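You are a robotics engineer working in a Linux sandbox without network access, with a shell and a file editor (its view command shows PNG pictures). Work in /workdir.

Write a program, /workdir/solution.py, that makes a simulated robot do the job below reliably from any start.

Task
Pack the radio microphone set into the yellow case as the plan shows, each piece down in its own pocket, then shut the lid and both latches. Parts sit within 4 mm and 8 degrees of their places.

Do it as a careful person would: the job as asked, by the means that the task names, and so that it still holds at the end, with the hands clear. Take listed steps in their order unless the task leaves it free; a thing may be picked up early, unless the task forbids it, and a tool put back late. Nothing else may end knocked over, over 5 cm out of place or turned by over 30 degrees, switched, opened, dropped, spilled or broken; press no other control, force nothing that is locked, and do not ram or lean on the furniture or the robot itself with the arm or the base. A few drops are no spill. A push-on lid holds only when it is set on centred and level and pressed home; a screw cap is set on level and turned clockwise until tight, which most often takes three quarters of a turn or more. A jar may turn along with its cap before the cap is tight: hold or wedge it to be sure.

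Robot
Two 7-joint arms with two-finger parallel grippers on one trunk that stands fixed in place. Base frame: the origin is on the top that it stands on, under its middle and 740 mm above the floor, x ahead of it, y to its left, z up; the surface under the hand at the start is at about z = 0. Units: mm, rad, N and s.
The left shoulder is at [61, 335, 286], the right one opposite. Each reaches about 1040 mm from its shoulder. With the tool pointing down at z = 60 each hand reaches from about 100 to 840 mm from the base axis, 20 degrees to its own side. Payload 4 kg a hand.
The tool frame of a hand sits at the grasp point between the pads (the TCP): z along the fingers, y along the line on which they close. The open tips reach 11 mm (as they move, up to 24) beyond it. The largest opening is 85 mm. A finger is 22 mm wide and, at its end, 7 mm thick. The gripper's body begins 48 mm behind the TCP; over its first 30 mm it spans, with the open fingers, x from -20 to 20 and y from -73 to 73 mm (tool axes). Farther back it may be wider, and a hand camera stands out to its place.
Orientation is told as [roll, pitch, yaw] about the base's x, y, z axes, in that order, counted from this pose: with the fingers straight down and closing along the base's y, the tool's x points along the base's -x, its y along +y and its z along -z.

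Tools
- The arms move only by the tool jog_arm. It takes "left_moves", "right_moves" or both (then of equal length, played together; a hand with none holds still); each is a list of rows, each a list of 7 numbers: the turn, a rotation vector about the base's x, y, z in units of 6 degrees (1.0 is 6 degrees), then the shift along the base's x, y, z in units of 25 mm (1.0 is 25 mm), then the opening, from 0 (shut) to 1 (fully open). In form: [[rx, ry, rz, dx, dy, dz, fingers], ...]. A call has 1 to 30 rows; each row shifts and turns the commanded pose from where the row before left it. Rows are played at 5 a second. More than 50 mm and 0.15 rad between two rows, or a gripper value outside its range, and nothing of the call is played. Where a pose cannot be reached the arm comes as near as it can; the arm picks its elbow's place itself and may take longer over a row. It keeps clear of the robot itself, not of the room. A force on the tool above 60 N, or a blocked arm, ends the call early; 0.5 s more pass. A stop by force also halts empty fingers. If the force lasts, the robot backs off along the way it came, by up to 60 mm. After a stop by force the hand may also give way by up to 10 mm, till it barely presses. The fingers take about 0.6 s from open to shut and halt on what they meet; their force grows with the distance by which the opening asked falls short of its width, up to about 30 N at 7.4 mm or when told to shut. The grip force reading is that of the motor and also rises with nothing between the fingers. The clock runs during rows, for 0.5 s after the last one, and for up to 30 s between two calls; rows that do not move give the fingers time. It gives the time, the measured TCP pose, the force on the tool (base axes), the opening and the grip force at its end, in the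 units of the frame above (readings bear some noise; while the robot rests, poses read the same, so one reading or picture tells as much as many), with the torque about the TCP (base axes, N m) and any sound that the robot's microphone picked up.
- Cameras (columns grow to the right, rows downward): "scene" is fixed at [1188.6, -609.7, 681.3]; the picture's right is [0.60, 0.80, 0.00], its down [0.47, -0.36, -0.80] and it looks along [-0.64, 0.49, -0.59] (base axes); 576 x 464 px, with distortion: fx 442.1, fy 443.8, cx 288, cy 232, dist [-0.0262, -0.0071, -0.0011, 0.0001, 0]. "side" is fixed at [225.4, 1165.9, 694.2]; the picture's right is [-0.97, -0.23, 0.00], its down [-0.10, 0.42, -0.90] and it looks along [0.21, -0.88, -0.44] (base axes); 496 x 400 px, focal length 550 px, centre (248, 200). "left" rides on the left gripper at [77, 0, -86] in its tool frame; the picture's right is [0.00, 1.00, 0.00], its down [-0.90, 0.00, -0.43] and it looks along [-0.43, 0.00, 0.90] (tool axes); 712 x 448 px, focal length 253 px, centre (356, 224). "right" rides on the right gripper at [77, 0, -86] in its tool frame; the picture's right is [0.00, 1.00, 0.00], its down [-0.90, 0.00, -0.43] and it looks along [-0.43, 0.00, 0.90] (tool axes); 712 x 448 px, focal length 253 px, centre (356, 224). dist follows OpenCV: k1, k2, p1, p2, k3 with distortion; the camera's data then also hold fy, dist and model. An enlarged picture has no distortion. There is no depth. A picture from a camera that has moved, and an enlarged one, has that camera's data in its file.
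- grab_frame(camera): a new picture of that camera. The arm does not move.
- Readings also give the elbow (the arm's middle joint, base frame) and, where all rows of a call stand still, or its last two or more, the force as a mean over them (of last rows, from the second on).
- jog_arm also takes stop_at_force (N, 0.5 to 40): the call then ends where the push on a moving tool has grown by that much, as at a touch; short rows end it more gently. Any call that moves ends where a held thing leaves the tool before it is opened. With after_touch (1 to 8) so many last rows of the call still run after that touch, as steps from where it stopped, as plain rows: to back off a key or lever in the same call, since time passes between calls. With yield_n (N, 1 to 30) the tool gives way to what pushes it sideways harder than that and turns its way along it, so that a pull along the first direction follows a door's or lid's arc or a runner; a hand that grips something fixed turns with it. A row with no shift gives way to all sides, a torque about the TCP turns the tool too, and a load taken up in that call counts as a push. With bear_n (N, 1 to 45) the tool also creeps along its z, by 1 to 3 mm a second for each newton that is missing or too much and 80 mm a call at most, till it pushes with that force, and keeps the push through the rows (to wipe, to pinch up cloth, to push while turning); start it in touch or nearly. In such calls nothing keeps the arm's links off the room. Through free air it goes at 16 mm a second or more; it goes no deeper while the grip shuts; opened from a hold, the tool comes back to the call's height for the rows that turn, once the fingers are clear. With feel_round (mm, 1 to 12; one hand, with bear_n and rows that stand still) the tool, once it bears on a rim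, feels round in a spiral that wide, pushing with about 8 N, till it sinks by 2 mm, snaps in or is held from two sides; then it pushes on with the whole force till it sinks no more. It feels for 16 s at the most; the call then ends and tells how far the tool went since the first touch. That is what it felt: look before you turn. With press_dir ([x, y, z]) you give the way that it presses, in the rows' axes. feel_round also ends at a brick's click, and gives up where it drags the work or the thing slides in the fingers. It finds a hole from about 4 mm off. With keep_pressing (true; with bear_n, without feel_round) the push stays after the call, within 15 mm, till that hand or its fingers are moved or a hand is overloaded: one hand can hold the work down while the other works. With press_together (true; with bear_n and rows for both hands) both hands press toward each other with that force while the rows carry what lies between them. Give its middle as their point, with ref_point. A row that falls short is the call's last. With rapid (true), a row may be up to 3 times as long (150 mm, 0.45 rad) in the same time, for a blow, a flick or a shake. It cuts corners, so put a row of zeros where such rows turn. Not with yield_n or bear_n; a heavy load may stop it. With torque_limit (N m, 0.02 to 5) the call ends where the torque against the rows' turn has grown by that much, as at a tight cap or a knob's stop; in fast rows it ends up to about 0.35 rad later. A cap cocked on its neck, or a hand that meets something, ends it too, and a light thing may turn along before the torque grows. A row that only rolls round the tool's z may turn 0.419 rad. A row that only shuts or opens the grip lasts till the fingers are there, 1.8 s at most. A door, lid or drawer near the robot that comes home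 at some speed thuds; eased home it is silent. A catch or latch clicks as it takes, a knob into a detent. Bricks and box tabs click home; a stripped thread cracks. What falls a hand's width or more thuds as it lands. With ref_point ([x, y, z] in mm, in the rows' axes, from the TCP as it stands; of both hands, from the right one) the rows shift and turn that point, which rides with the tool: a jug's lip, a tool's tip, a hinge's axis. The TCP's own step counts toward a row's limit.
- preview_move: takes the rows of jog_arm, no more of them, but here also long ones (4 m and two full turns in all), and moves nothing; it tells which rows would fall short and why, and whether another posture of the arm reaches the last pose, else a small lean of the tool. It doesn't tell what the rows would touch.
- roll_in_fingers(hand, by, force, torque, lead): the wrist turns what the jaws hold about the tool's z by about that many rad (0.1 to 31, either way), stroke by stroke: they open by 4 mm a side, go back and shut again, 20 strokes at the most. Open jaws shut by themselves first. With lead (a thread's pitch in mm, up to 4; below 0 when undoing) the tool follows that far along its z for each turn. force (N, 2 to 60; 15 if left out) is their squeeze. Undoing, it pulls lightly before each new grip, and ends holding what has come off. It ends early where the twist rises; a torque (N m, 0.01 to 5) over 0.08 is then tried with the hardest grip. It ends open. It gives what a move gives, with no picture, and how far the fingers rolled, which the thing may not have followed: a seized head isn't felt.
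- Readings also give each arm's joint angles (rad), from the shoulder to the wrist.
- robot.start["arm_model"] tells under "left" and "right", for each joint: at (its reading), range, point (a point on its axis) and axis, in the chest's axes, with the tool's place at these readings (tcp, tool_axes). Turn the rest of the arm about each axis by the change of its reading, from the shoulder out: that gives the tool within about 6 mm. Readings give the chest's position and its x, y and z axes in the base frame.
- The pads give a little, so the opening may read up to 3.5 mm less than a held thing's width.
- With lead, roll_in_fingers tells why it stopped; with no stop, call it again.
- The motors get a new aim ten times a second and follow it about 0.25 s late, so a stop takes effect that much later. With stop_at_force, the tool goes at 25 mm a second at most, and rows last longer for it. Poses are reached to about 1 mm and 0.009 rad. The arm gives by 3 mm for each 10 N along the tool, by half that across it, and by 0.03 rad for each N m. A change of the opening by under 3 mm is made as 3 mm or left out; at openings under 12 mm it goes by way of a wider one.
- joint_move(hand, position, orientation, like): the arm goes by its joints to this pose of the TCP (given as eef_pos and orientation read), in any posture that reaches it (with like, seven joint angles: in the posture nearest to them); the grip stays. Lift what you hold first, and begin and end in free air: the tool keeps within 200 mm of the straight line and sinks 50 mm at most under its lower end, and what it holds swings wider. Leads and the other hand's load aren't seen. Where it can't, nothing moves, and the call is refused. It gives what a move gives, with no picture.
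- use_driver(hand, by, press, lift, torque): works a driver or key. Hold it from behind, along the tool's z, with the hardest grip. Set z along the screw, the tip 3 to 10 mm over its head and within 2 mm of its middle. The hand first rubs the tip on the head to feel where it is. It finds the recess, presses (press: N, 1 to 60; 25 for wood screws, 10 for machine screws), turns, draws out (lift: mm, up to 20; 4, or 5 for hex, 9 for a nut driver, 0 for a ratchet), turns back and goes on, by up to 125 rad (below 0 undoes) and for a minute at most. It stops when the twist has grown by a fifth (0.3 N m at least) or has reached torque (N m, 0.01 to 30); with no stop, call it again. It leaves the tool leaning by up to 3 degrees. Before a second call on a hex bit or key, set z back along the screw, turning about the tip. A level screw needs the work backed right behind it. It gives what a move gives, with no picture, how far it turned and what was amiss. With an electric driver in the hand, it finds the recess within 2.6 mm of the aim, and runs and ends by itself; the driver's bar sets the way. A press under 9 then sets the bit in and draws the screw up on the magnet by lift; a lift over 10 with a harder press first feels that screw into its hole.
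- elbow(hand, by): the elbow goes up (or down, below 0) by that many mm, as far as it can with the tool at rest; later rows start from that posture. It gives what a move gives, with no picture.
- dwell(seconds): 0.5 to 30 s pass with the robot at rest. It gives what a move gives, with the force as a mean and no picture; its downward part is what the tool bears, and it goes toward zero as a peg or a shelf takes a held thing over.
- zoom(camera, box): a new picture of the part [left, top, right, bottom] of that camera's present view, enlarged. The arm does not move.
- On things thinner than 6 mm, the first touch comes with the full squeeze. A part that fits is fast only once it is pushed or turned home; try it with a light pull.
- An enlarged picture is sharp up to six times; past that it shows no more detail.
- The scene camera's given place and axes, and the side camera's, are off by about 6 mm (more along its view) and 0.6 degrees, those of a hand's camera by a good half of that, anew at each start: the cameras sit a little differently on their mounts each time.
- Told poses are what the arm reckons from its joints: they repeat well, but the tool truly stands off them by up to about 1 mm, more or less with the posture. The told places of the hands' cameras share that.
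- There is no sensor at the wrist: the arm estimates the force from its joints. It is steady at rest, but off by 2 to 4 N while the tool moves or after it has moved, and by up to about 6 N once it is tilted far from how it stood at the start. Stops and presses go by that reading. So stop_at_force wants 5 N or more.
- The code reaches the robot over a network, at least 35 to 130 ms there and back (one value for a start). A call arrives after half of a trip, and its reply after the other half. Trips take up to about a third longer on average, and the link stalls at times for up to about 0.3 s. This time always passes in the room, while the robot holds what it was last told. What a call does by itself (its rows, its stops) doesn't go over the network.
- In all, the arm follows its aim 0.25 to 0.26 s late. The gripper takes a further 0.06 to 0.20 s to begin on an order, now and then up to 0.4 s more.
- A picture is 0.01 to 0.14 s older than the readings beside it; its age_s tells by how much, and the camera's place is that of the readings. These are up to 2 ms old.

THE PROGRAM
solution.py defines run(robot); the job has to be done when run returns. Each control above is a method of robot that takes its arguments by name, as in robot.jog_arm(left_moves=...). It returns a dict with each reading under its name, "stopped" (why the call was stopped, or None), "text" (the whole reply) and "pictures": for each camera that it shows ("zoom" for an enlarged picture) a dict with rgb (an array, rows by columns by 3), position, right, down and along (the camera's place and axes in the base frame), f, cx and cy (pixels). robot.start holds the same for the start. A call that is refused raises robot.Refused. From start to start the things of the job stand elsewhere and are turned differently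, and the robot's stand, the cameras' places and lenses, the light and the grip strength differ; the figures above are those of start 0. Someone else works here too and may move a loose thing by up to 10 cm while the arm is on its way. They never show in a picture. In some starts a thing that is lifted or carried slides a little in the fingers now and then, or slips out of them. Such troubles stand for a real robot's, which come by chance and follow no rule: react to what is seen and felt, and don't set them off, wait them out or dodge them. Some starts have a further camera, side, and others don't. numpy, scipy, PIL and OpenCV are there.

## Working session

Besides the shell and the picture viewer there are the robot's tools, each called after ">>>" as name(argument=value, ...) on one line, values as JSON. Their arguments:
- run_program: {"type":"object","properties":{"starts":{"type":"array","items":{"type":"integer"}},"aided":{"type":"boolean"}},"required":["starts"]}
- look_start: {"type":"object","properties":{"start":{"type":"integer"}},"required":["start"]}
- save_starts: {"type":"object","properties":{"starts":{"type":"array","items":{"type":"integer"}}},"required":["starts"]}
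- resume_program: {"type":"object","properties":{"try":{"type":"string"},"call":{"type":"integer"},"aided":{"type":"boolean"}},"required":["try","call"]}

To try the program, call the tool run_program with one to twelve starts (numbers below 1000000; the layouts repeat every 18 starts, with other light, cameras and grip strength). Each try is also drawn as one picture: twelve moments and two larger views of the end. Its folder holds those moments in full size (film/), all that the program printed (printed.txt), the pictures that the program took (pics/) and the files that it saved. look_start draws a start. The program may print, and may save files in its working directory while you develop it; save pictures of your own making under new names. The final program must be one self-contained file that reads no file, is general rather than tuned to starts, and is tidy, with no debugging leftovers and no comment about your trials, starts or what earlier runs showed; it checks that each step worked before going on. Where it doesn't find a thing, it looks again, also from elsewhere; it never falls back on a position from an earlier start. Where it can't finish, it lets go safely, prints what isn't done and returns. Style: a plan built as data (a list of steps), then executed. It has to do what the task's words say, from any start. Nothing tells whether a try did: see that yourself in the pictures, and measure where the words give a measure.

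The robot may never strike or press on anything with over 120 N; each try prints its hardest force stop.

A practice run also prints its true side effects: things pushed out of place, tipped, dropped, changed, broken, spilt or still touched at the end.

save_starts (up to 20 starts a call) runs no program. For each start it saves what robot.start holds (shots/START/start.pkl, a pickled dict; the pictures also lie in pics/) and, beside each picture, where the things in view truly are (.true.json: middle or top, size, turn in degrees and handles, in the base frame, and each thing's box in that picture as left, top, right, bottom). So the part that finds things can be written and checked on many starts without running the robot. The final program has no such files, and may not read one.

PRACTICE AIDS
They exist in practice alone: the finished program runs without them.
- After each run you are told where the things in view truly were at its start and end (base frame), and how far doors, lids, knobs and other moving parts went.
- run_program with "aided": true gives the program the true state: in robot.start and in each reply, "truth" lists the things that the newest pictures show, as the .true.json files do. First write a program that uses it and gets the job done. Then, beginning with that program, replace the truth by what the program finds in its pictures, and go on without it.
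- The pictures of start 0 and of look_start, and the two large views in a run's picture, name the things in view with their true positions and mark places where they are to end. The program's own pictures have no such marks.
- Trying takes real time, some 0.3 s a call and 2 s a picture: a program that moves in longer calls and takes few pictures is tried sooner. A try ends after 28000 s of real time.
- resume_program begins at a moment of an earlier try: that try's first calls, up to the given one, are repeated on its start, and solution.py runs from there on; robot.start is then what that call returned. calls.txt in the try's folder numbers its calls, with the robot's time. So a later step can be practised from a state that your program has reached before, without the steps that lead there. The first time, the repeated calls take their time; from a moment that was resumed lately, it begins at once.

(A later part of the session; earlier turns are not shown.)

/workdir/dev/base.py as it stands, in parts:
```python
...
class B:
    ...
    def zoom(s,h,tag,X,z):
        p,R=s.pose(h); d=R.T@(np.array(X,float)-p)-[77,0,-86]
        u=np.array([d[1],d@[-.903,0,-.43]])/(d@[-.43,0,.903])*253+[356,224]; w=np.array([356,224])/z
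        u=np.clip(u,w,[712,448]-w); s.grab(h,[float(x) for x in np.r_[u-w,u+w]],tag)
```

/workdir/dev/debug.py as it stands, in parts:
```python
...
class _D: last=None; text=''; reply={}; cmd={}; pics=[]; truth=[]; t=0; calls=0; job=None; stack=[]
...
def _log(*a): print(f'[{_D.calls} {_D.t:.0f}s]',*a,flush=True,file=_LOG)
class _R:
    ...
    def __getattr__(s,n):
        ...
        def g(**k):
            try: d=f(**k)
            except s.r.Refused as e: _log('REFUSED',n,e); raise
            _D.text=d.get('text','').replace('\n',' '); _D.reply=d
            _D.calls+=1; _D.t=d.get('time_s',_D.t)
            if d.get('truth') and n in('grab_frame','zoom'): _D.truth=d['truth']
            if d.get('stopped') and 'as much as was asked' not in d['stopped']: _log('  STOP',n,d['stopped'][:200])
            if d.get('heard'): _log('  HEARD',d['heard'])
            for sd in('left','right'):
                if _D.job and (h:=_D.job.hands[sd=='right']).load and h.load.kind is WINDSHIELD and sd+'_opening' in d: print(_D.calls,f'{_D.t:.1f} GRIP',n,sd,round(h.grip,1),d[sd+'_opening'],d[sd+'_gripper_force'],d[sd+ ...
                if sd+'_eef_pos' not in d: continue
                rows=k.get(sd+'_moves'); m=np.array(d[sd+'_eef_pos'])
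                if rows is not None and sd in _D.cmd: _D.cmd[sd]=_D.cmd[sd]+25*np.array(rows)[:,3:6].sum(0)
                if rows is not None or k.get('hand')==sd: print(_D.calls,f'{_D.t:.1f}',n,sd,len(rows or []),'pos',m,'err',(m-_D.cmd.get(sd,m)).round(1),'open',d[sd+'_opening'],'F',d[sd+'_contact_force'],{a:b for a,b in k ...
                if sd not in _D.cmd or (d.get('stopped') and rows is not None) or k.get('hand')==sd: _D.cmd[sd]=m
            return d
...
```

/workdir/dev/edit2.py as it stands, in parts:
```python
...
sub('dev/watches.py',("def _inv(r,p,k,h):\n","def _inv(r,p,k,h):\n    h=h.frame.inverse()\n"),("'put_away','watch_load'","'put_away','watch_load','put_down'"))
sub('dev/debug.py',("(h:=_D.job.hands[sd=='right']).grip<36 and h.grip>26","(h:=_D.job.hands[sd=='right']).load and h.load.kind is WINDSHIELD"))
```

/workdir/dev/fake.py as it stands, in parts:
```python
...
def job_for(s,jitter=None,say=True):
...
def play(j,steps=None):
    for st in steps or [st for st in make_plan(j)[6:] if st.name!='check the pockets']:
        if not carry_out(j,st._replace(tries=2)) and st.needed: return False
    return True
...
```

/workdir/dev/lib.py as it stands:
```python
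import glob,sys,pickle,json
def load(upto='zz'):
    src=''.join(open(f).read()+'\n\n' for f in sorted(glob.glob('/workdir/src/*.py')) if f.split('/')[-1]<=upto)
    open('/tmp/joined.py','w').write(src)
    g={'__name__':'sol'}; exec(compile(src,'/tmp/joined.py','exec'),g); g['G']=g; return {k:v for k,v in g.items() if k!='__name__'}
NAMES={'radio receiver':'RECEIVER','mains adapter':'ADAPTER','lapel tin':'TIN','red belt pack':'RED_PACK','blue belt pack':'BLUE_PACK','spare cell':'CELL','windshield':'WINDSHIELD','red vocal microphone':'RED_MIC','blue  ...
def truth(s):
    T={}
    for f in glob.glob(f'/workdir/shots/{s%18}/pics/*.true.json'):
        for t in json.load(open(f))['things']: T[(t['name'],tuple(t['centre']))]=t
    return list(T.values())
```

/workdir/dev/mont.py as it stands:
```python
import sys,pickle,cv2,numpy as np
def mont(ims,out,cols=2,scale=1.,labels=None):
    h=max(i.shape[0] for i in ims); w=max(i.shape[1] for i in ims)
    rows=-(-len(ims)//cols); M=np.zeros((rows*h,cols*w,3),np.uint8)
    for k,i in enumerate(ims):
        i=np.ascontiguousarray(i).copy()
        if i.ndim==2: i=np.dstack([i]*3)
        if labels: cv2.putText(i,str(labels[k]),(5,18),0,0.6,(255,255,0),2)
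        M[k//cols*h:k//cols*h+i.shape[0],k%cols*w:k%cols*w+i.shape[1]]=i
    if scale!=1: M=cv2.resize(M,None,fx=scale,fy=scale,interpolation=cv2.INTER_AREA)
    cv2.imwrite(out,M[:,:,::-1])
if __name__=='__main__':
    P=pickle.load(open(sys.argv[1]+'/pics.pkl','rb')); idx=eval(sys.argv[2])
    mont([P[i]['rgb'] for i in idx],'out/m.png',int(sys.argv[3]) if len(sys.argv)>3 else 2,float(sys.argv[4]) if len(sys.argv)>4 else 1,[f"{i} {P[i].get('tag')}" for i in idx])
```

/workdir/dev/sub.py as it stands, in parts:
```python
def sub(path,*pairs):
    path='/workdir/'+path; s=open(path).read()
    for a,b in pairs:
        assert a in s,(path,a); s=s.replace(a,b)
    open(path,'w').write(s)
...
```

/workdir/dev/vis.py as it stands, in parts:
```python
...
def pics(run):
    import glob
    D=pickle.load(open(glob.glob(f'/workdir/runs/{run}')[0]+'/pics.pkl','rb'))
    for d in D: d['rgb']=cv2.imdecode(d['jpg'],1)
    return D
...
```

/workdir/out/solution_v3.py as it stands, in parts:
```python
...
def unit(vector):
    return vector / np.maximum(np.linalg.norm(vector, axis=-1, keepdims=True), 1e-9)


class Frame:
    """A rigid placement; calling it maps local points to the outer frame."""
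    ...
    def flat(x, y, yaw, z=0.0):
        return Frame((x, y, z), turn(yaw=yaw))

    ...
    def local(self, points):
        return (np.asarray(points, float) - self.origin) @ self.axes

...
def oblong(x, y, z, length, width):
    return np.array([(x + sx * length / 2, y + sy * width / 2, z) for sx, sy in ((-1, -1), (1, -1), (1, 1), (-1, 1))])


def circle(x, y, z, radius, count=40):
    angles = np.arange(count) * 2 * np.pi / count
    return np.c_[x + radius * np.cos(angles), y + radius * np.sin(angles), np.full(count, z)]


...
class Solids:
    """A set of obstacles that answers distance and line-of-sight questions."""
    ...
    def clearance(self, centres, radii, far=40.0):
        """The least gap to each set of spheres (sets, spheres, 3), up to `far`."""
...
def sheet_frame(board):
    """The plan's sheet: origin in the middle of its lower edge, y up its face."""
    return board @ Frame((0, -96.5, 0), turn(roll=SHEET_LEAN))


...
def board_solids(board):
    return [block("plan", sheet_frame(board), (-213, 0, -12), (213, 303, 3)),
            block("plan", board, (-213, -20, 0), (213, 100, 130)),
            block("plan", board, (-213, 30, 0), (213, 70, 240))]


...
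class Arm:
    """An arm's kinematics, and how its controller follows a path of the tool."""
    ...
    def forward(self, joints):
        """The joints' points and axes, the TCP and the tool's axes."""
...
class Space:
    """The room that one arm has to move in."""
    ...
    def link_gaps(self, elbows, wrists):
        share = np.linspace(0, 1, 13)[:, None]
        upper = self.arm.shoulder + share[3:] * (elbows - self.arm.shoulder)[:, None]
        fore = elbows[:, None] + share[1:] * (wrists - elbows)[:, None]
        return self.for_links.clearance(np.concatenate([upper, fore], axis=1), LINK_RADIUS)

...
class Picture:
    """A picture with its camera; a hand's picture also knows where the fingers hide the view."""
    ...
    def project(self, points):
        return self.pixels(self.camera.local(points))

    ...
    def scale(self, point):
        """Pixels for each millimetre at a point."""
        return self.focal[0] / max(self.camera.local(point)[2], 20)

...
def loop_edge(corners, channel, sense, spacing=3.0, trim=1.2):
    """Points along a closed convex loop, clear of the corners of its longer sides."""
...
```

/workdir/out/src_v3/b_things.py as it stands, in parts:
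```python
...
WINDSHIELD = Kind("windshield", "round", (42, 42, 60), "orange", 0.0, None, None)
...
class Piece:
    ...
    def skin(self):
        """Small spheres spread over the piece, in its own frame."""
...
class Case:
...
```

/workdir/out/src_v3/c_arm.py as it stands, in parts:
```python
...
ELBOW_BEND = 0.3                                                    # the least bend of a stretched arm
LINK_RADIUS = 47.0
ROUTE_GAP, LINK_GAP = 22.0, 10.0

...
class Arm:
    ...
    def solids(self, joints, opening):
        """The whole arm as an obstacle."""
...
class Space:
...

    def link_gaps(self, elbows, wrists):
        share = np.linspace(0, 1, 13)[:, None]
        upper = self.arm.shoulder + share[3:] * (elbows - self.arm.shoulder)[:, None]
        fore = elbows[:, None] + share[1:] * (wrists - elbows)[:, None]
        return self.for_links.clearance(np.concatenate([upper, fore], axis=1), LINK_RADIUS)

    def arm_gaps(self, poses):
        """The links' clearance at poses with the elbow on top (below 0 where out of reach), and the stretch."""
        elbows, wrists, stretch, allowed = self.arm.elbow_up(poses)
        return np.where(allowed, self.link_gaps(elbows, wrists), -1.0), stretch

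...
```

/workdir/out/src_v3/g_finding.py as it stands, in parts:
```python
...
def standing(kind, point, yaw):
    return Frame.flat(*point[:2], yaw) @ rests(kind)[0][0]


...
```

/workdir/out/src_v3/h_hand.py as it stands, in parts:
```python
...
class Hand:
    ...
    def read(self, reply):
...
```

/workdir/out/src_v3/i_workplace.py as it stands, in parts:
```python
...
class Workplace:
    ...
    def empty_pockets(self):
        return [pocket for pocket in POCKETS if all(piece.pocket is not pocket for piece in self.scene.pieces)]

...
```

```bash
cd /workdir; ls runs/035_start140/pics; python - <<'E'
import sys,json,pickle,glob,numpy as np,cv2
sys.path[:0]=['/workdir/out','/workdir/dev']
import solution_v3 as S
from mont import mont
from PIL import Image
np.set_printoptions(precision=1,suppress=True,linewidth=160)
s=pickle.load(open('runs/033_start140/state.pkl','rb'))
Q=[q for q in pickle.load(open('runs/035_start140/q.pkl','rb')) if not isinstance(q,str)]
arm=S.Arm('right',s); B=S.Frame.flat(458,-648,np.radians(134)); sp=S.Space(arm,S.board_solids(B))
for q in Q[:4]:
    pts,h,_,_=arm.forward(np.array(q)); print(sp.link_gaps(pts[3][None],pts[5][None]),'elbow in board',B.local(pts[3]),'hinge',h[3].round(2), 'in board', (h[3]@B.axes).round(2))
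pts,h,_,_=arm.forward(np.array(Q[2]))
ims=[]
for f in sorted(glob.glob('runs/035_start140/pics/*zoom.png')):
    j=json.load(open(f[:-4]+'.json')); j['rgb']=np.array(Image.open(f).convert('RGB')); p=S.Picture(j); k=1.5; im=cv2.resize(j['rgb'],None,fx=k,fy=k,interpolation=cv2.INTER_CUBIC)
    P=S.loop_edge(S.sheet_frame(B)(S.oblong(0,151,0,426,303)),None,0,6.).points
    for q in p.project(P): cv2.circle(im,tuple(int(v*k) for v in q),1,(255,0,255),-1)
    for a,b in ((1,3),(3,5)):
        for t in np.linspace(0,1,4):
            P=pts[a]+t*(pts[b]-pts[a]); cv2.circle(im,tuple(int(v*k) for v in p.project(P)),int(47*p.scale(P)*k),(0,255,0),1)
    cv2.line(im,*[tuple(int(v*k) for v in p.project(pts[3]+d*h[3])) for d in (0,70)],(255,0,0),2)
    ims.append(im)
mont(ims,'out/m.png',2,1)
E
```

```text
339_zoom.json
339_zoom.png
340_zoom.json
340_zoom.png
[32.2] elbow in board [ 96.1   3.5 363.3] hinge [0.3 0.6 0.7] in board [ 0.2 -0.7  0.7]
[30.4] elbow in board [ 96.   -0.7 358.7] hinge [0.3 0.6 0.7] in board [ 0.2 -0.7  0.7]
[30.1] elbow in board [ 96.   -2.4 357.5] hinge [0.3 0.6 0.7] in board [ 0.2 -0.7  0.7]
[29.3] elbow in board [ 96.1  -5.8 354.6] hinge [0.3 0.6 0.7] in board [ 0.2 -0.7  0.7]
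```

View /workdir/out/m.png

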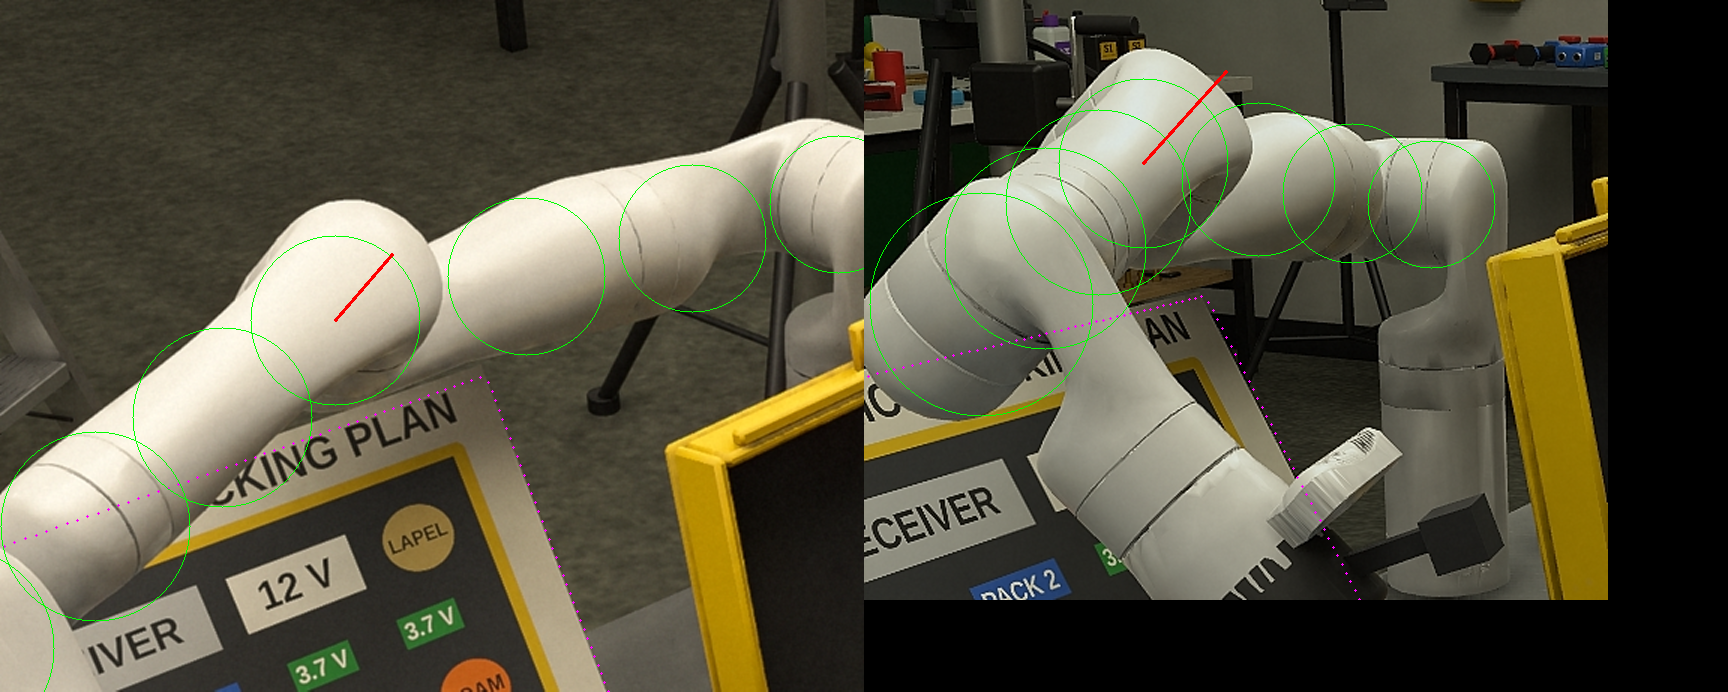

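```bash
cd /workdir; cat > dev/lk.py <<'E'
import sys,json,pickle,glob,numpy as np,cv2
sys.path[:0]=['/workdir/out','/workdir/dev']
import solution_v3 as S
from mont import mont
from PIL import Image
np.set_printoptions(precision=2,suppress=True,linewidth=160)
s=pickle.load(open('/workdir/runs/033_start140/state.pkl','rb'))
Q=[q for q in pickle.load(open('/workdir/runs/035_start140/q.pkl','rb')) if not isinstance(q,str)]
def spheres(arm,q,H=40):
    pts,h,_,_=arm.forward(np.array(q)); e,w=pts[3],pts[5]
    n=S.unit(np.cross(e-arm.shoulder,w-e))
    sh=np.linspace(0,1,13)[:,None]
    up=arm.shoulder+sh*(e-arm.shoulder); fo=e+sh*(w-e)
    ub=up-n*H*np.abs(2*sh-1); fb=(fo+n*H*(1-1.5*sh))[:8]
    return np.r_[up[3:],fo[1:]],np.r_[ub,fb],n@h[3]
if __name__=='__main__':
    arm=S.Arm('right',s); B=S.Frame.flat(458,-648,np.radians(134)); so=S.Solids(S.board_solids(B))
    for H in (30,40,50):
        print(H,[so.clearance(spheres(arm,q,H)[1][None],47.).round(1) for q in Q[:4]],spheres(arm,Q[0])[2],spheres(S.Arm('left',s),s['left_joint angles'])[2])
    ims=[]
    for f,q in [(f,Q[2]) for f in sorted(glob.glob('/workdir/runs/035_start140/pics/*zoom.png'))]+[('/workdir/runs/033_start140/pics/343_zoom.png',s['right_joint angles'])]:
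        j=json.load(open(f[:-4]+'.json')); j['rgb']=np.array(Image.open(f).convert('RGB')); p=S.Picture(j); k=1.3; im=cv2.resize(j['rgb'],None,fx=k,fy=k,interpolation=cv2.INTER_CUBIC)
        m=np.zeros(im.shape[:2],np.uint8)
        for P in np.r_[spheres(arm,q)[0],spheres(arm,q)[1]]: cv2.circle(m,tuple(int(v*k) for v in p.project(P)),int(47*p.scale(P)*k),1,-1)
        cv2.drawContours(im,cv2.findContours(m,cv2.RETR_LIST,cv2.CHAIN_APPROX_NONE)[0],-1,(0,255,0),1)
        ims.append(im)
    mont(ims,'/workdir/out/m.png',2,1)
E
python dev/lk.py; cat dev/fake.py
```

```text
30 [array([22.8], dtype=float32), array([20.8], dtype=float32), array([20.5], dtype=float32), array([19.6], dtype=float32)] 0.9975993952347442 0.9997023177356106
40 [array([19.3], dtype=float32), array([17.1], dtype=float32), array([16.7], dtype=float32), array([15.6], dtype=float32)] 0.9975993952347442 0.9997023177356106
50 [array([14.9], dtype=float32), array([12.3], dtype=float32), array([11.8], dtype=float32), array([10.5], dtype=float32)] 0.9975993952347442 0.9997023177356106
# offline run of the planning with a kinematic robot and perfect sight
import sys; sys.path.insert(0,'/workdir/dev')
from lib import *
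import time
globals().update(load())
from t2 import scene_of
class Fake:
    Refused=KeyError
    def __init__(s,start):
        s.start=start; s.arms={n:Arm(n,start) for n in('left','right')}; s.q={}; s.pose={}; s.open={n:85. for n in s.arms}; s.width={n:0 for n in s.arms}; s.t=0
    def reply(s,**k):
        d={}
        for n in s.arms: d.update({n+'_eef_pos':s.pose[n][:3],n+'_orientation':s.pose[n][3:],n+'_joint angles':s.q[n],n+'_opening':max(s.open[n],s.width[n]),n+'_contact_force':[0,0,0],n+'_gripper_force':5})
        return {**d,**k}
    def preview_move(s,**k): return {'text':''}
    def dwell(s,seconds): s.t+=seconds+.5; return s.reply()
    def joint_move(s,hand,position,orientation,like): s.q[hand]=np.array(like); s.pose[hand]=np.r_[position,orientation]; s.t+=3; return s.reply()
    def jog_arm(s,**k):
        n='left' if 'left_moves' in k else 'right'; a=s.arms[n]; f=Frame.of_tool(s.pose[n])
        for r in np.array(k[n+'_moves']):
            assert np.linalg.norm(r[3:6])<=2 and np.linalg.norm(r[:3])*np.radians(6)<=.15,r
            for i in range(3):
                f=Frame(f.origin+r[3:6]*25/3,spin(r[:3]*np.radians(6)/3)@f.axes)
                for _ in range(2): s.q[n]=s.q[n]+a.correction(s.q[n],f.origin,f.axes)[0]
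            s.open[n]=r[6]*85; s.t+=.2
        s.t+=.7; s.pose[n]=f.tool_pose(); return s.reply(heard='click')
def job_for(s,jitter=None,say=True):
    start=pickle.load(open(f'/workdir/shots/{s%18}/start.pkl','rb')); r=Fake(start); j=Job(r); j.scene=G['Scene'](); sc=scene_of(truth(s))
    j.scene.case=Case(Frame(sc.case.frame.origin,sc.case.frame.axes)); j.scene.board=Frame(sc.board.origin,sc.board.axes)
    j.scene.pieces=[Piece(next(k for k in THE_SET if k.name==p.kind.name),Frame(p.frame.origin,p.frame.axes)) for p in sc.pieces]
    j.spots=[p.frame.origin*(1,1,0) for p in j.scene.pieces]; j.notes=[]
    for h in j.hands: r.q[h.side]=h.arm.posture(h.park); r.pose[h.side]=h.park
    for h in j.hands: h.aim=h.park; h.read(r.reply())
    j.review=lambda h,p:None; j.follow_case=lambda *a:True; j.sits=j.pat=lambda *a:True; j.lose=lambda p:None; j.see_shut_case=lambda:None; j.see_latch=lambda x:j.scene.case.latches.__setitem__(x,j.true_latch[x]); j.true_latch={x:LATCH_OPEN for x in LATCHES.values()}; j.survey=lambda:None
    def wl(h): h.load.frame=h.tool@h.held
    j.watch_load=wl
    for h in j.hands:
        h.look=lambda *a:None
        def fingers(o,h=h,f=h.fingers):
            r.width[h.side]=j.next_width if o<h.opening-1 else 0; f(o)
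        h.fingers=fingers
        def feel(p,h=h,f=h.feel,**k):
            if h.grip==HOLD_OPENING and j.scene.case.lid==0: f(shifted(p,8*UP)); return 8
            return f(p,**k)
        h.feel=feel
    def wrap_(name,pre):
        f=getattr(j,name)
        def g(*a,**k): pre(*a,**k); return f(*a,**k)
        setattr(j,name,g)
    def tk(t,route):
        j.next_width=t.grasp.width; p=taking(t.piece,t.grasp)
        j.notes.append(f"{t.piece.kind.name[-4:]}:{t.hand.side[0]}{np.degrees(p[4]):.0f}{'F' if t.target.cost==9 else ''}{'T' if t.grasp.twist else ''}{'W' if t.grasp.width>t.piece.kind.size[1] else ''}"+(f'/{t.piece.turns}' if t.piece.turns else ''))
    wrap_('take',tk); wrap_('set_down',lambda h,t:j.notes.append('(stage)'))
    wrap_('swing_lid',lambda a:(setattr(j,'next_width',70),j.notes.append(f'LID{np.degrees(a):.0f}')))
    wrap_('raise_latch',lambda a:(setattr(j,'next_width',36),j.true_latch.__setitem__(a,LATCH_RAISED))); wrap_('press_latch',lambda a:j.true_latch.__setitem__(a,0))
    f=j.share_latch
    def sl(x):
        o=f(x); j.notes.append(f'hold {o[0].side[0]}{j.scene.case.frame.local(o[1][1][0][:3])[:2].round()}'); return o
    j.share_latch=sl
    return j
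def play(j,steps=None):
    for st in steps or [st for st in make_plan(j)[6:] if st.name!='check the pockets']:
        if not carry_out(j,st._replace(tries=2)) and st.needed: return False
    return True
if __name__=='__main__':
    for s in eval(sys.argv[1]):
        t0=time.time(); j=job_for(s); ok=play(j); print(s,ok,' '.join(j.notes),f'{j.robot.t:.0f}s cpu {time.time()-t0:.0f}',flush=True)
```

View /workdir/out/m.png

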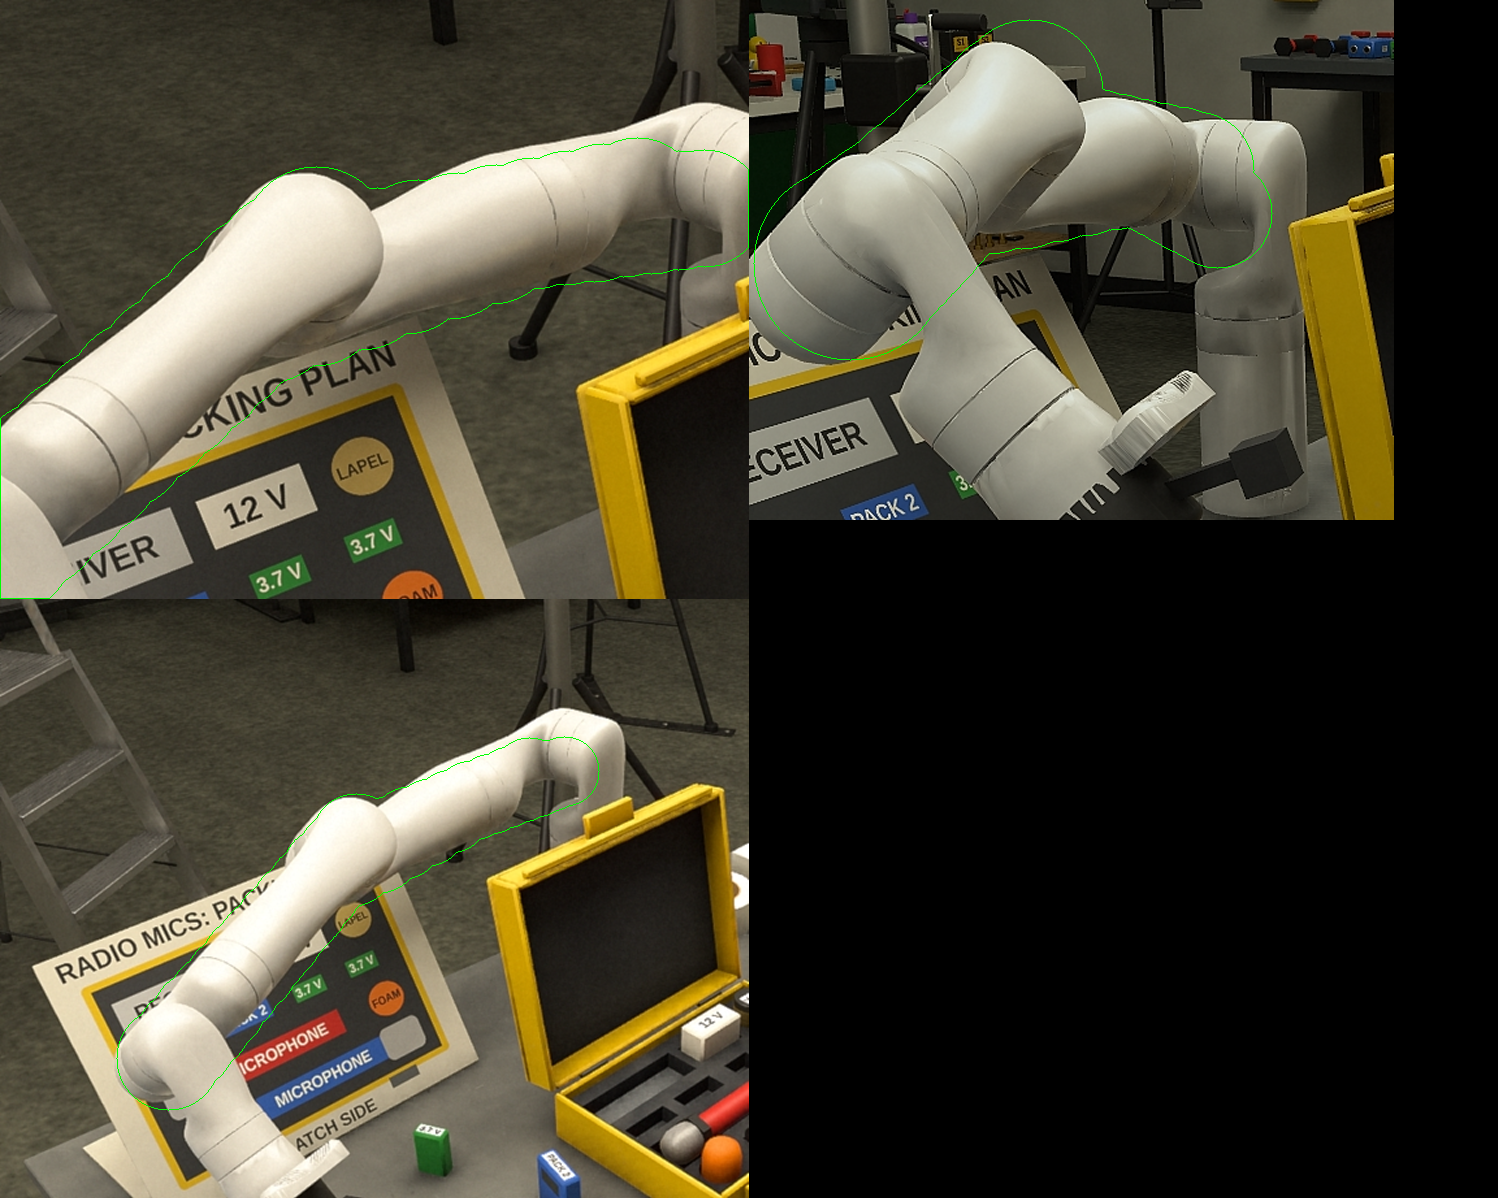

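```bash
cd /workdir; cat dev/sub.py; python - <<'E'
import re
p='src/c_arm.py'; s=open(p).read()
old=s[s.index("    def link_gaps"):s.index("    def arm_gaps")]
new='''    def link_gaps(self, elbows, wrists):
        """The links' clearance; toward the elbow each of them curves out to its own side of the hinge."""
        share = np.linspace(0, 1, 13)[:, None]
        upper = self.arm.shoulder + share[3:] * (elbows - self.arm.shoulder)[:, None]
        fore = elbows[:, None] + share * (wrists - elbows)[:, None]
        aside = ELBOW_BULGE * unit(np.cross(elbows - self.arm.shoulder, wrists - elbows))[:, None]
        return self.for_links.clearance(np.concatenate([upper, fore, upper[:, -5:] - aside, fore[:, :4] + aside], axis=1), LINK_RADIUS)

'''
s=s.replace(old,new).replace("LINK_RADIUS = 47.0\n","LINK_RADIUS, ELBOW_BULGE = 47.0, 36.0\n")
open(p,'w').write(s)
E
python - <<'E'
import glob
src='\n\n'.join(open(f).read().rstrip('\n')+'\n' for f in sorted(glob.glob('/workdir/src/*.py')))
open('/workdir/out/cand.py','w').write(src)
E
cat > dev/lk2.py <<'E'
import sys,pickle,glob,os,numpy as np
sys.path[:0]=['/workdir/out']
import cand as S, solution_v3 as O
s=pickle.load(open('/workdir/runs/033_start140/state.pkl','rb'))
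Q=[q for q in pickle.load(open('/workdir/runs/035_start140/q.pkl','rb')) if not isinstance(q,str)]
arm=S.Arm('right',s); sp=S.Space(arm,S.board_solids(S.Frame.flat(458,-648,np.radians(134))))
print('contact begins at the third:',[sp.link_gaps(*arm.forward(np.array(q))[0][[3,5],None]).round(1)[0] for q in Q[:5]])
for f in sorted(glob.glob('/workdir/runs/*/pics.pkl')):
    d=os.path.dirname(f)
    if not os.path.exists(d+'/start.pkl'): continue
    st=pickle.load(open(d+'/start.pkl','rb')); arms=[S.Arm(n,st) for n in('left','right')]; out=[]
    try: P=pickle.load(open(f,'rb'))
    except Exception: continue
    for p in P:
        t=p.get('state')
        if not t or not t.get('board') or not t.get('case') or 'joints' not in t: continue
        c=S.Case(S.Frame(*t['case'])); c.lid=t['lid']
        k=p['cam']=='right'; e,w=arms[k].forward(np.array(t['joints'][k]))[0][[3,5],None]
        for nm,so in (('plan',S.board_solids(S.Frame(*t['board']))),('case',c.solids()),('mast',S.MAST)):
            out.append((round(float(S.Space(arms[k],so).link_gaps(e,w)[0])),round(float(O.Space(arms[k],so).link_gaps(e,w)[0])),nm,p['tag']))
    if out: print(d[14:],len(P),[o for o in sorted(out)[:3] if o[0]<25])
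E
python dev/lk2.py; sed -n 1,30p dev/lib.py; nproc
```

```text
def sub(path,*pairs):
    path='/workdir/'+path; s=open(path).read()
    for a,b in pairs:
        assert a in s,(path,a); s=s.replace(a,b)
    open(path,'w').write(s)
def cut(path,a,b,new):
    path='/workdir/'+path; s=open(path).read(); i=s.index(a); j=s.index(b,i) if b else len(s)
    open(path,'w').write(s[:i]+new+s[j:])
contact begins at the third: [np.float32(-0.5), np.float32(-3.1), np.float32(-3.6), np.float32(-5.0), np.float32(-6.0)]
012_start4 1 []
014_start4 45 []
015_start4 14 []
016_start4 5 []
017_start1 76 [(11, 39, 'case', 'insert')]
017_start2 69 [(23, 40, 'mast', 'take')]
018_start18 109 []
018_start19 86 [(17, 40, 'case', 'watch_load')]
018_start21 79 [(13, 32, 'case', 'take')]
018_start25 109 [(-21, 10, 'mast', 'identify'), (-21, 10, 'mast', 'survey'), (-7, 24, 'mast', 'survey')]
018_start26 92 []
018_start31 118 [(-4, 18, 'mast', 'take')]
020_start18 36 [(-32, 2, 'mast', 'watch_load'), (1, 18, 'mast', 'survey')]
021_start41 251 []
021_start46 291 [(2, 2, 'mast', 'survey'), (2, 17, 'mast', 'look_round')]
021_start51 182 []
022_start36 114 [(8, 14, 'mast', 'calibrate_cameras'), (8, 40, 'mast', 'review')]
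022_start38 70 []
022_start39 119 [(19, 34, 'case', 'review')]
022_start40 77 [(24, 35, 'mast', 'calibrate_cameras')]
022_start42 75 []
022_start45 72 []
022_start47 13 []
022_start48 156 [(18, 36, 'mast', 'survey')]
022_start49 77 []
022_start50 87 []
022_start52 71 []
022_start53 76 []
023_start45 42 []
024_start0 100 []
024_start36 97 [(-20, 7, 'mast', 'review')]
024_start45 93 [(6, 29, 'mast', 'see_shut_case')]
024_start47 92 []
024_start48 89 []
024_start52 88 []
025_start38 202 [(5, 31, 'mast', 'review'), (10, 29, 'mast', 'identify'), (10, 29, 'mast', 'survey')]
025_start41 155 [(7, 40, 'mast', 'identify'), (7, 40, 'mast', 'survey'), (22, 40, 'case', 'look_round')]
025_start46 288 [(-2, 19, 'mast', 'look_round'), (-2, 27, 'mast', 'look_round'), (10, 34, 'mast', 'survey')]
025_start51 747 [(6, 30, 'mast', 'survey'), (11, 11, 'mast', 'look_round'), (11, 38, 'mast', 'survey')]
027_start109 83 [(21, 39, 'case', 'review'), (22, 40, 'case', 'watch_load')]
027_start112 171 [(-10, 0, 'mast', 'look_round'), (0, 16, 'mast', 'see_shut_case'), (8, 35, 'case', 'watch_load')]
027_start113 53 []
029_start111 90 []
029_start112 86 []
029_start113 87 []
029_start117 84 []
031_start114 108 [(14, 37, 'mast', 'identify'), (14, 37, 'mast', 'identify'), (14, 37, 'mast', 'identify')]
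031_start122 98 []
import glob,sys,pickle,json
def load(upto='zz'):
    src=''.join(open(f).read()+'\n\n' for f in sorted(glob.glob('/workdir/src/*.py')) if f.split('/')[-1]<=upto)
    open('/tmp/joined.py','w').write(src)
    g={'__name__':'sol'}; exec(compile(src,'/tmp/joined.py','exec'),g); g['G']=g; return {k:v for k,v in g.items() if k!='__name__'}
NAMES={'radio receiver':'RECEIVER','mains adapter':'ADAPTER','lapel tin':'TIN','red belt pack':'RED_PACK','blue belt pack':'BLUE_PACK','spare cell':'CELL','windshield':'WINDSHIELD','red vocal microphone':'RED_MIC','blue vocal microphone':'BLUE_MIC'}
def truth(s):
    T={}
    for f in glob.glob(f'/workdir/shots/{s%18}/pics/*.true.json'):
        for t in json.load(open(f))['things']: T[(t['name'],tuple(t['centre']))]=t
    return list(T.values())
2
```

```bash
cd /workdir/dev; python - <<'E'
from sub import *
sub('dev/debug.py',("            if d.get('heard'):","            for ln in d.get('text','').splitlines():\n                if 'leant' in ln: _log('  LEAN',n,ln,_D.stack,d.get('left_joint angles'),d.get('right_joint angles')); print('LEAN',_D.calls,ln,_D.stack[-1:])\n            if d.get('heard'):"))
E
(OMP_NUM_THREADS=1 python fake.py "range(0,9)" > ../out/f0n.txt 2>&1 &) ; OMP_NUM_THREADS=1 timeout 560 python fake.py "range(9,18)" > ../out/f1n.txt 2>&1; sleep 15; cat ../out/f0n.txt ../out/f1n.txt | cut -c1-260; echo; cat ../out/f0.txt ../out/f1.txt | cut -c1-260
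```

```text
0 True hone:r-2 hone:l-2 ield:l0 ield:r0 pter:r0 iver:r0 cell:r0 cell:r-35 pack:r0 pack:r0 LID76  tin:l-12 (stage) LID100  tin:l12 LID0 hold r[-70.  40.] hold r[70. 40.] 723s cpu 89
1 True hone:r-14 hone:l-2 ield:r0 ield:r0 pter:r0  tin:r0 iver:r0 cell:l-12 cell:r0 pack:r0 pack:r0 LID0 hold r[-70.  40.] hold r[70. 40.] 655s cpu 13
2 True hone:r-2 hone:l-2 ield:r0 ield:r0 pter:l0  tin:r12 iver:r0 cell:r0 cell:r0 pack:r0 pack:r0 LID0 hold r[-70.  40.] hold r[70. 40.] 663s cpu 15
3 True hone:r-2 hone:l-2 ield:l-12 ield:r0  tin:r0 iver:r12 cell:r0 cell:r-12 pack:r0 pack:r0 LID76 pter:l-12W (stage) LID100 pter:l12 LID0 hold r[-70.  40.] hold r[70. 40.] 707s cpu 19
4 True hone:r-25 hone:l-2 ield:l-12 ield:r0 pter:l24  tin:r0 iver:r0 cell:r0 cell:r0 pack:r0 pack:r0 LID0 hold r[-70.  40.] hold r[70. 40.] 624s cpu 16
5 True hone:r-14 hone:l-2 ield:l0 ield:l24 pter:l0  tin:l0 iver:r0 cell:r0 cell:r0 pack:r0 pack:r12 LID0 hold r[-70.  40.] hold r[70. 40.] 591s cpu 14
9 True hone:r-2 hone:l-2 ield:l0 ield:r0 pter:r-24  tin:l12 iver:r-12 cell:r12 cell:r0 pack:r-12 pack:r0 LID0 hold r[-70.  40.] hold r[70. 40.] 617s cpu 15
10 True hone:r-2 hone:l-14 ield:l0 ield:r0 pter:r0  tin:l0 iver:r0 cell:l0 cell:r0 pack:r0 pack:r-24 LID0 hold r[-70.  40.] hold r[70. 40.] 662s cpu 15
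11 True hone:r-14 hone:r-2 ield:r-12 ield:r12 pter:r0  tin:r0 iver:r0 cell:r0 cell:r0 pack:l-12 pack:r0 LID0 hold r[-70.  40.] hold r[70. 40.] 612s cpu 12
12 True hone:r-14 hone:l-2 ield:l0 ield:r0 pter:r-24  tin:r0 iver:r0 cell:r0 cell:r-12W pack:r0 pack:r0 LID0 hold r[-70.  40.] hold r[70. 40.] 628s cpu 14
13 True hone:r-14 hone:l-2 ield:l0 ield:l12  tin:l0 iver:r0 cell:r-12W cell:r0 pack:r0 pack:r12 pter:r-12W (stage) pter:r0 LID0 hold r[-70.  40.] hold r[70. 40.] 669s cpu 16
14 True hone:r-14 hone:l-2 ield:l12 ield:r12 pter:r0  tin:r0 cell:r0 pack:r0 pack:r0 LID76 iver:r-45 (stage) LID100 iver:r0 cell:l-24 (stage) cell:r0 LID0 hold r[-70.  40.] hold r[70. 40.] 765s cpu 36
15 True hone:r-2 hone:l-14 ield:l0 ield:r0 pter:r0  tin:r0 iver:r0 cell:r0 cell:r12 pack:r0 pack:r0 LID0 hold r[-70.  40.] hold r[70. 40.] 641s cpu 14
16 True hone:r-14 hone:l-14 ield:l0 ield:r-12 pter:r0  tin:l35 iver:r0 cell:r0 cell:r0 pack:r0 pack:r0 LID0 hold r[-70.  40.] hold r[70. 40.] 642s cpu 15
17 True hone:r-25 hone:l-2 ield:l0 ield:r-24 pter:r0  tin:r0 iver:r0 cell:r0 cell:r0 pack:r0 pack:r-12 LID0 hold r[-70.  40.] hold r[70. 40.] 626s cpu 13

0 True hone:r-2 hone:l-2 ield:l0 ield:r0 pter:r0 iver:r0 cell:r0 cell:r-35 pack:r0 pack:r0 LID76  tin:l-12 (stage) LID100  tin:l12 LID0 hold r[-70.  40.] hold r[70. 40.] 674s cpu 55
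1 True hone:r-14 hone:l-2 ield:r0 ield:r0 pter:r0  tin:r0 iver:r0 cell:l12 cell:r0 pack:r0 pack:r0 LID0 hold r[-70.  40.] hold r[70. 40.] 613s cpu 11
2 True hone:r-2 hone:l-2 ield:r0 ield:r0 pter:l0  tin:r0 iver:r0 cell:r0 cell:r0 pack:r0 pack:r0 LID0 hold r[-70.  40.] hold r[70. 40.] 636s cpu 13
3 True hone:r-2 hone:l-2 ield:l-12 ield:r0  tin:r0 iver:r12 cell:r0 cell:r-12 pack:r0 pack:r0 LID76 pter:l-12W (stage) LID100 pter:l0 LID0 hold r[-70.  40.] hold r[70. 40.] 674s cpu 17
4 True hone:r-25 hone:l-2 ield:l-12 ield:r0 pter:r12  tin:l0 iver:r0 cell:r0 cell:r0 pack:r0 pack:r0 LID0 hold r[-70.  40.] hold r[70. 40.] 621s cpu 13
5 True hone:r-14 hone:l-2 ield:l0 ield:l24 pter:l0  tin:l0 iver:r0 cell:r0 cell:r0 pack:r0 pack:r12 LID0 hold r[-70.  40.] hold r[70. 40.] 570s cpu 11
6 True hone:r-2 hone:l-14 ield:l0 ield:r0 pter:r12  tin:r0 iver:r0 cell:r0 cell:r0 pack:r0 pack:r0 LID0 hold r[-70.  40.] hold r[70. 40.] 591s cpu 11
park a hand: the left hand has no clear way
park a hand: the left hand has no clear way
7 True hone:r-2 hone:r-2 ield:r0 ield:r0 pter:r-24  tin:r0 iver:r24 cell:r0W pack:r0 cell:l-24W (stage) cell:r0 LID76 pack:r-45W (stage) LID100 pack:r0 LID0 hold r[-70.  40.] hold r[70. 40.] 726s cpu 33
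8 True hone:r-14 hone:l-14 ield:r0 ield:r0 pter:r0  tin:r0 iver:r0 cell:r0 cell:r0 pack:r-12 LID76 pack:r12 (stage) LID100 pack:r0 LID0 hold r[-70.  40.] hold r[70. 40.] 688s cpu 14
9 True hone:r-2 hone:l-2 ield:l0 ield:r0 pter:r-24  tin:l12 iver:r-12 cell:r12 cell:r0 pack:r-12 pack:r0 LID0 hold r[-70.  40.] hold r[70. 40.] 596s cpu 12
10 True hone:r-2 hone:l-14 ield:l0 ield:r0 pter:r0  tin:l0 iver:r0 cell:l0 cell:r0 pack:r0 pack:r-24 LID0 hold r[-70.  40.] hold r[70. 40.] 642s cpu 13
11 True hone:r-14 hone:r-2 ield:r-12 ield:r12 pter:r0  tin:r0 iver:r0 cell:r0 cell:r0 pack:l-12 pack:r0 LID0 hold r[-70.  40.] hold r[70. 40.] 590s cpu 11
12 True hone:r-14 hone:l-2 ield:l0 ield:r0 pter:r24  tin:r0 iver:r0 cell:r0 cell:r-12W pack:r0 pack:r0 LID0 hold r[-70.  40.] hold r[70. 40.] 584s cpu 12
13 True hone:r-14 hone:l-2 ield:l0 ield:l12  tin:l0 iver:r0 cell:r-12W cell:r0 pack:r0 pack:r12 pter:r-12W (stage) pter:r0 LID0 hold r[-70.  40.] hold r[70. 40.] 650s cpu 15
14 True hone:r-14 hone:l-2 ield:l12 ield:r12 pter:r0  tin:r0 iver:r-45 cell:r0 pack:r0 pack:r0 cell:l-24 (stage) cell:l-12 LID0 hold r[-70.  40.] hold r[70. 40.] 627s cpu 13
15 True hone:r-2 hone:l-14 ield:l0 ield:r0 pter:r0  tin:r0 iver:r0 cell:r0 cell:r12 pack:r0 pack:r0 LID0 hold r[-70.  40.] hold r[70. 40.] 621s cpu 12
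16 True hone:r-14 hone:l-14 ield:l0 ield:r-12 pter:r0  tin:r-12 iver:r0 cell:r0 cell:r0 pack:r0 pack:r0 LID0 hold r[-70.  40.] hold r[70. 40.] 608s cpu 12
17 True hone:r-25 hone:l-2 ield:l0 ield:r-24 pter:r0  tin:r0 iver:r0 cell:r0 cell:r0 pack:r0 pack:r-12 LID0 hold r[-70.  40.] hold r[70. 40.] 604s cpu 11
```

```bash
sleep 120; cd /workdir; tail -n +7 out/f0n.txt | cut -c1-300; pgrep -af fake.py; sed -n 1,40p dev/t2.py
```

```text
park a hand: the left hand has no clear way
park a hand: the left hand has no clear way
6 True hone:r-2 hone:l-14 ield:l0 ield:r0 pter:r12  tin:r0 iver:r0 cell:r0 cell:r0 pack:r0 LID76 pack:l-12 (stage) LID100 pack:r0 LID0 hold r[-70.  40.] hold r[70. 40.] 713s cpu 18
7 True hone:r-2 hone:r-2 ield:r0 ield:r0 pter:r-24  tin:r0 iver:r24 cell:r0W pack:r0 cell:l-24W (stage) cell:r0 LID76 pack:l-12W (stage) LID100 pack:r0 LID0 hold r[-70.  40.] hold r[70. 40.] 727s cpu 23
8 True hone:r-14 hone:l-14 ield:r12 ield:r0 pter:r0  tin:r0 iver:r0 cell:r0 cell:r0 pack:r-12 LID76 pack:r12 (stage) LID100 pack:r0 LID0 hold r[-70.  40.] hold r[70. 40.] 710s cpu 17
import sys; sys.path.insert(0,'/workdir/dev')
from lib import *
import time
globals().update(load())
class H: pass
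def scene_of(T):
    sc=Scene()
    for t in T:
        x,y,_=t['centre']; yaw=np.radians(t.get('yaw',0))
        if t['name']=='yellow case': sc.case=Case(Frame.flat(x,y,yaw))
        if t['name']=='packing plan': sc.board=Frame.flat(x,y,yaw)
    for t in T:
        x,y,_=t['centre']; yaw=np.radians(t.get('yaw',0))
        if t['name'] in NAMES:
            k=globals()[NAMES[t['name']]]; sc.pieces.append(Piece(k,Frame.flat(x,y,sc.case.frame.yaw if k is WINDSHIELD else yaw)@rests(k)[0][0]))
    sc.board=sc.board or Frame.flat(440,-570,2.35)
    return sc
def park(h):
    s=np.sign(h.arm.shoulder[1]); p=np.r_[h.arm.shoulder+(200,270*s,100),0,0,0]; p[5]=h.arm.bearing(p)+np.pi; return p
if __name__=='__main__':
  for s in eval(sys.argv[1]):
    d=pickle.load(open(f'/workdir/shots/{s}/start.pkl','rb')); sc=scene_of(truth(s)); hands=[]
    for n in('left','right'):
        h=H(); h.side=n; h.arm=Arm(n,d); h.aim=park(h); h.joints=h.arm.posture(h.aim); h.parked=h.arm.solids(h.joints,85); hands.append(h)
    out=[]; T0=time.time()
    for pk in POCKETS:
        t0=time.time(); r=None; n=[]
        for awk in(False,True):
            opts=[]
            for p in sc.pieces:
                if p.kind is pk.kinds[0] and not p.pocket:
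                    for h,o in(hands,hands[::-1]):
                        so=sc.solids(p)+o.parked; opts+=[(c,t,p,so) for c,t in transfers(h,so,p,seats(sc.case.frame,pk),awk)]
            opts.sort(key=lambda o:o[0]); n.append(len(opts))
            for i,(c,t,p,so) in enumerate(opts[:25]):
                r=rehearse(t,so)
                if r: break
            if r: break
        else:
            print(s,POCKETS.index(pk),pk.name,'FAIL',n,round(time.time()-t0,1),[(p.frame.origin.round(),sc.case.frame.local(p.frame.origin).round(),np.degrees(p.frame.yaw).round()) for p in sc.pieces if p.kind is pk.kinds[0] and not p.pocket]); continue
```

```bash
cd /workdir/dev; cat > jit.py <<'E'
import sys,io,contextlib
from fake import *
G['ELBOW_BULGE']=float(sys.argv[1])
for s in eval(sys.argv[2]):
    t0=time.time(); j=job_for(s); d=np.random.default_rng(s)
    for p in j.scene.pieces:
        if p.kind.form=='mic': continue
        room=Solids(j.scene.solids(p)[1:]+[h.arm.base for h in j.hands]); sk=p.skin()
        for _ in range(30):
            f=standing(p.kind,p.frame.origin+np.r_[d.uniform(-45,45,2),0],j.scene.case.frame.yaw if p.kind is WINDSHIELD else d.uniform(-np.pi,np.pi))
            if room.clearance(f(sk[:,:3])[None],sk[:,3])[0]>25 and f.origin[0]<830 and f.origin[0]>0: p.frame=f; break
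    j.spots=[p.frame.origin*(1,1,0) for p in j.scene.pieces]
    b=io.StringIO()
    with contextlib.redirect_stdout(b): ok=play(j) and not j.empty_pockets()
    n=' '.join(j.notes)
    print(s,ok,'stage',n.count('(stage)'),'lid',n.count('LID100'),'flip',n.count('F'),f'cpu {time.time()-t0:.0f}',sorted(set(b.getvalue().splitlines()))[:3],flush=True)
E
(OMP_NUM_THREADS=1 python jit.py 0 "range(18,72)" > ../out/j0.txt 2>&1 &) ; OMP_NUM_THREADS=1 python jit.py 36 "range(18,72)" > ../out/j36.txt 2>&1; echo done
```

```text
Still running in the background as job /tmp/bash_jobs.1000/aefef393be1d (pid 12600).
```

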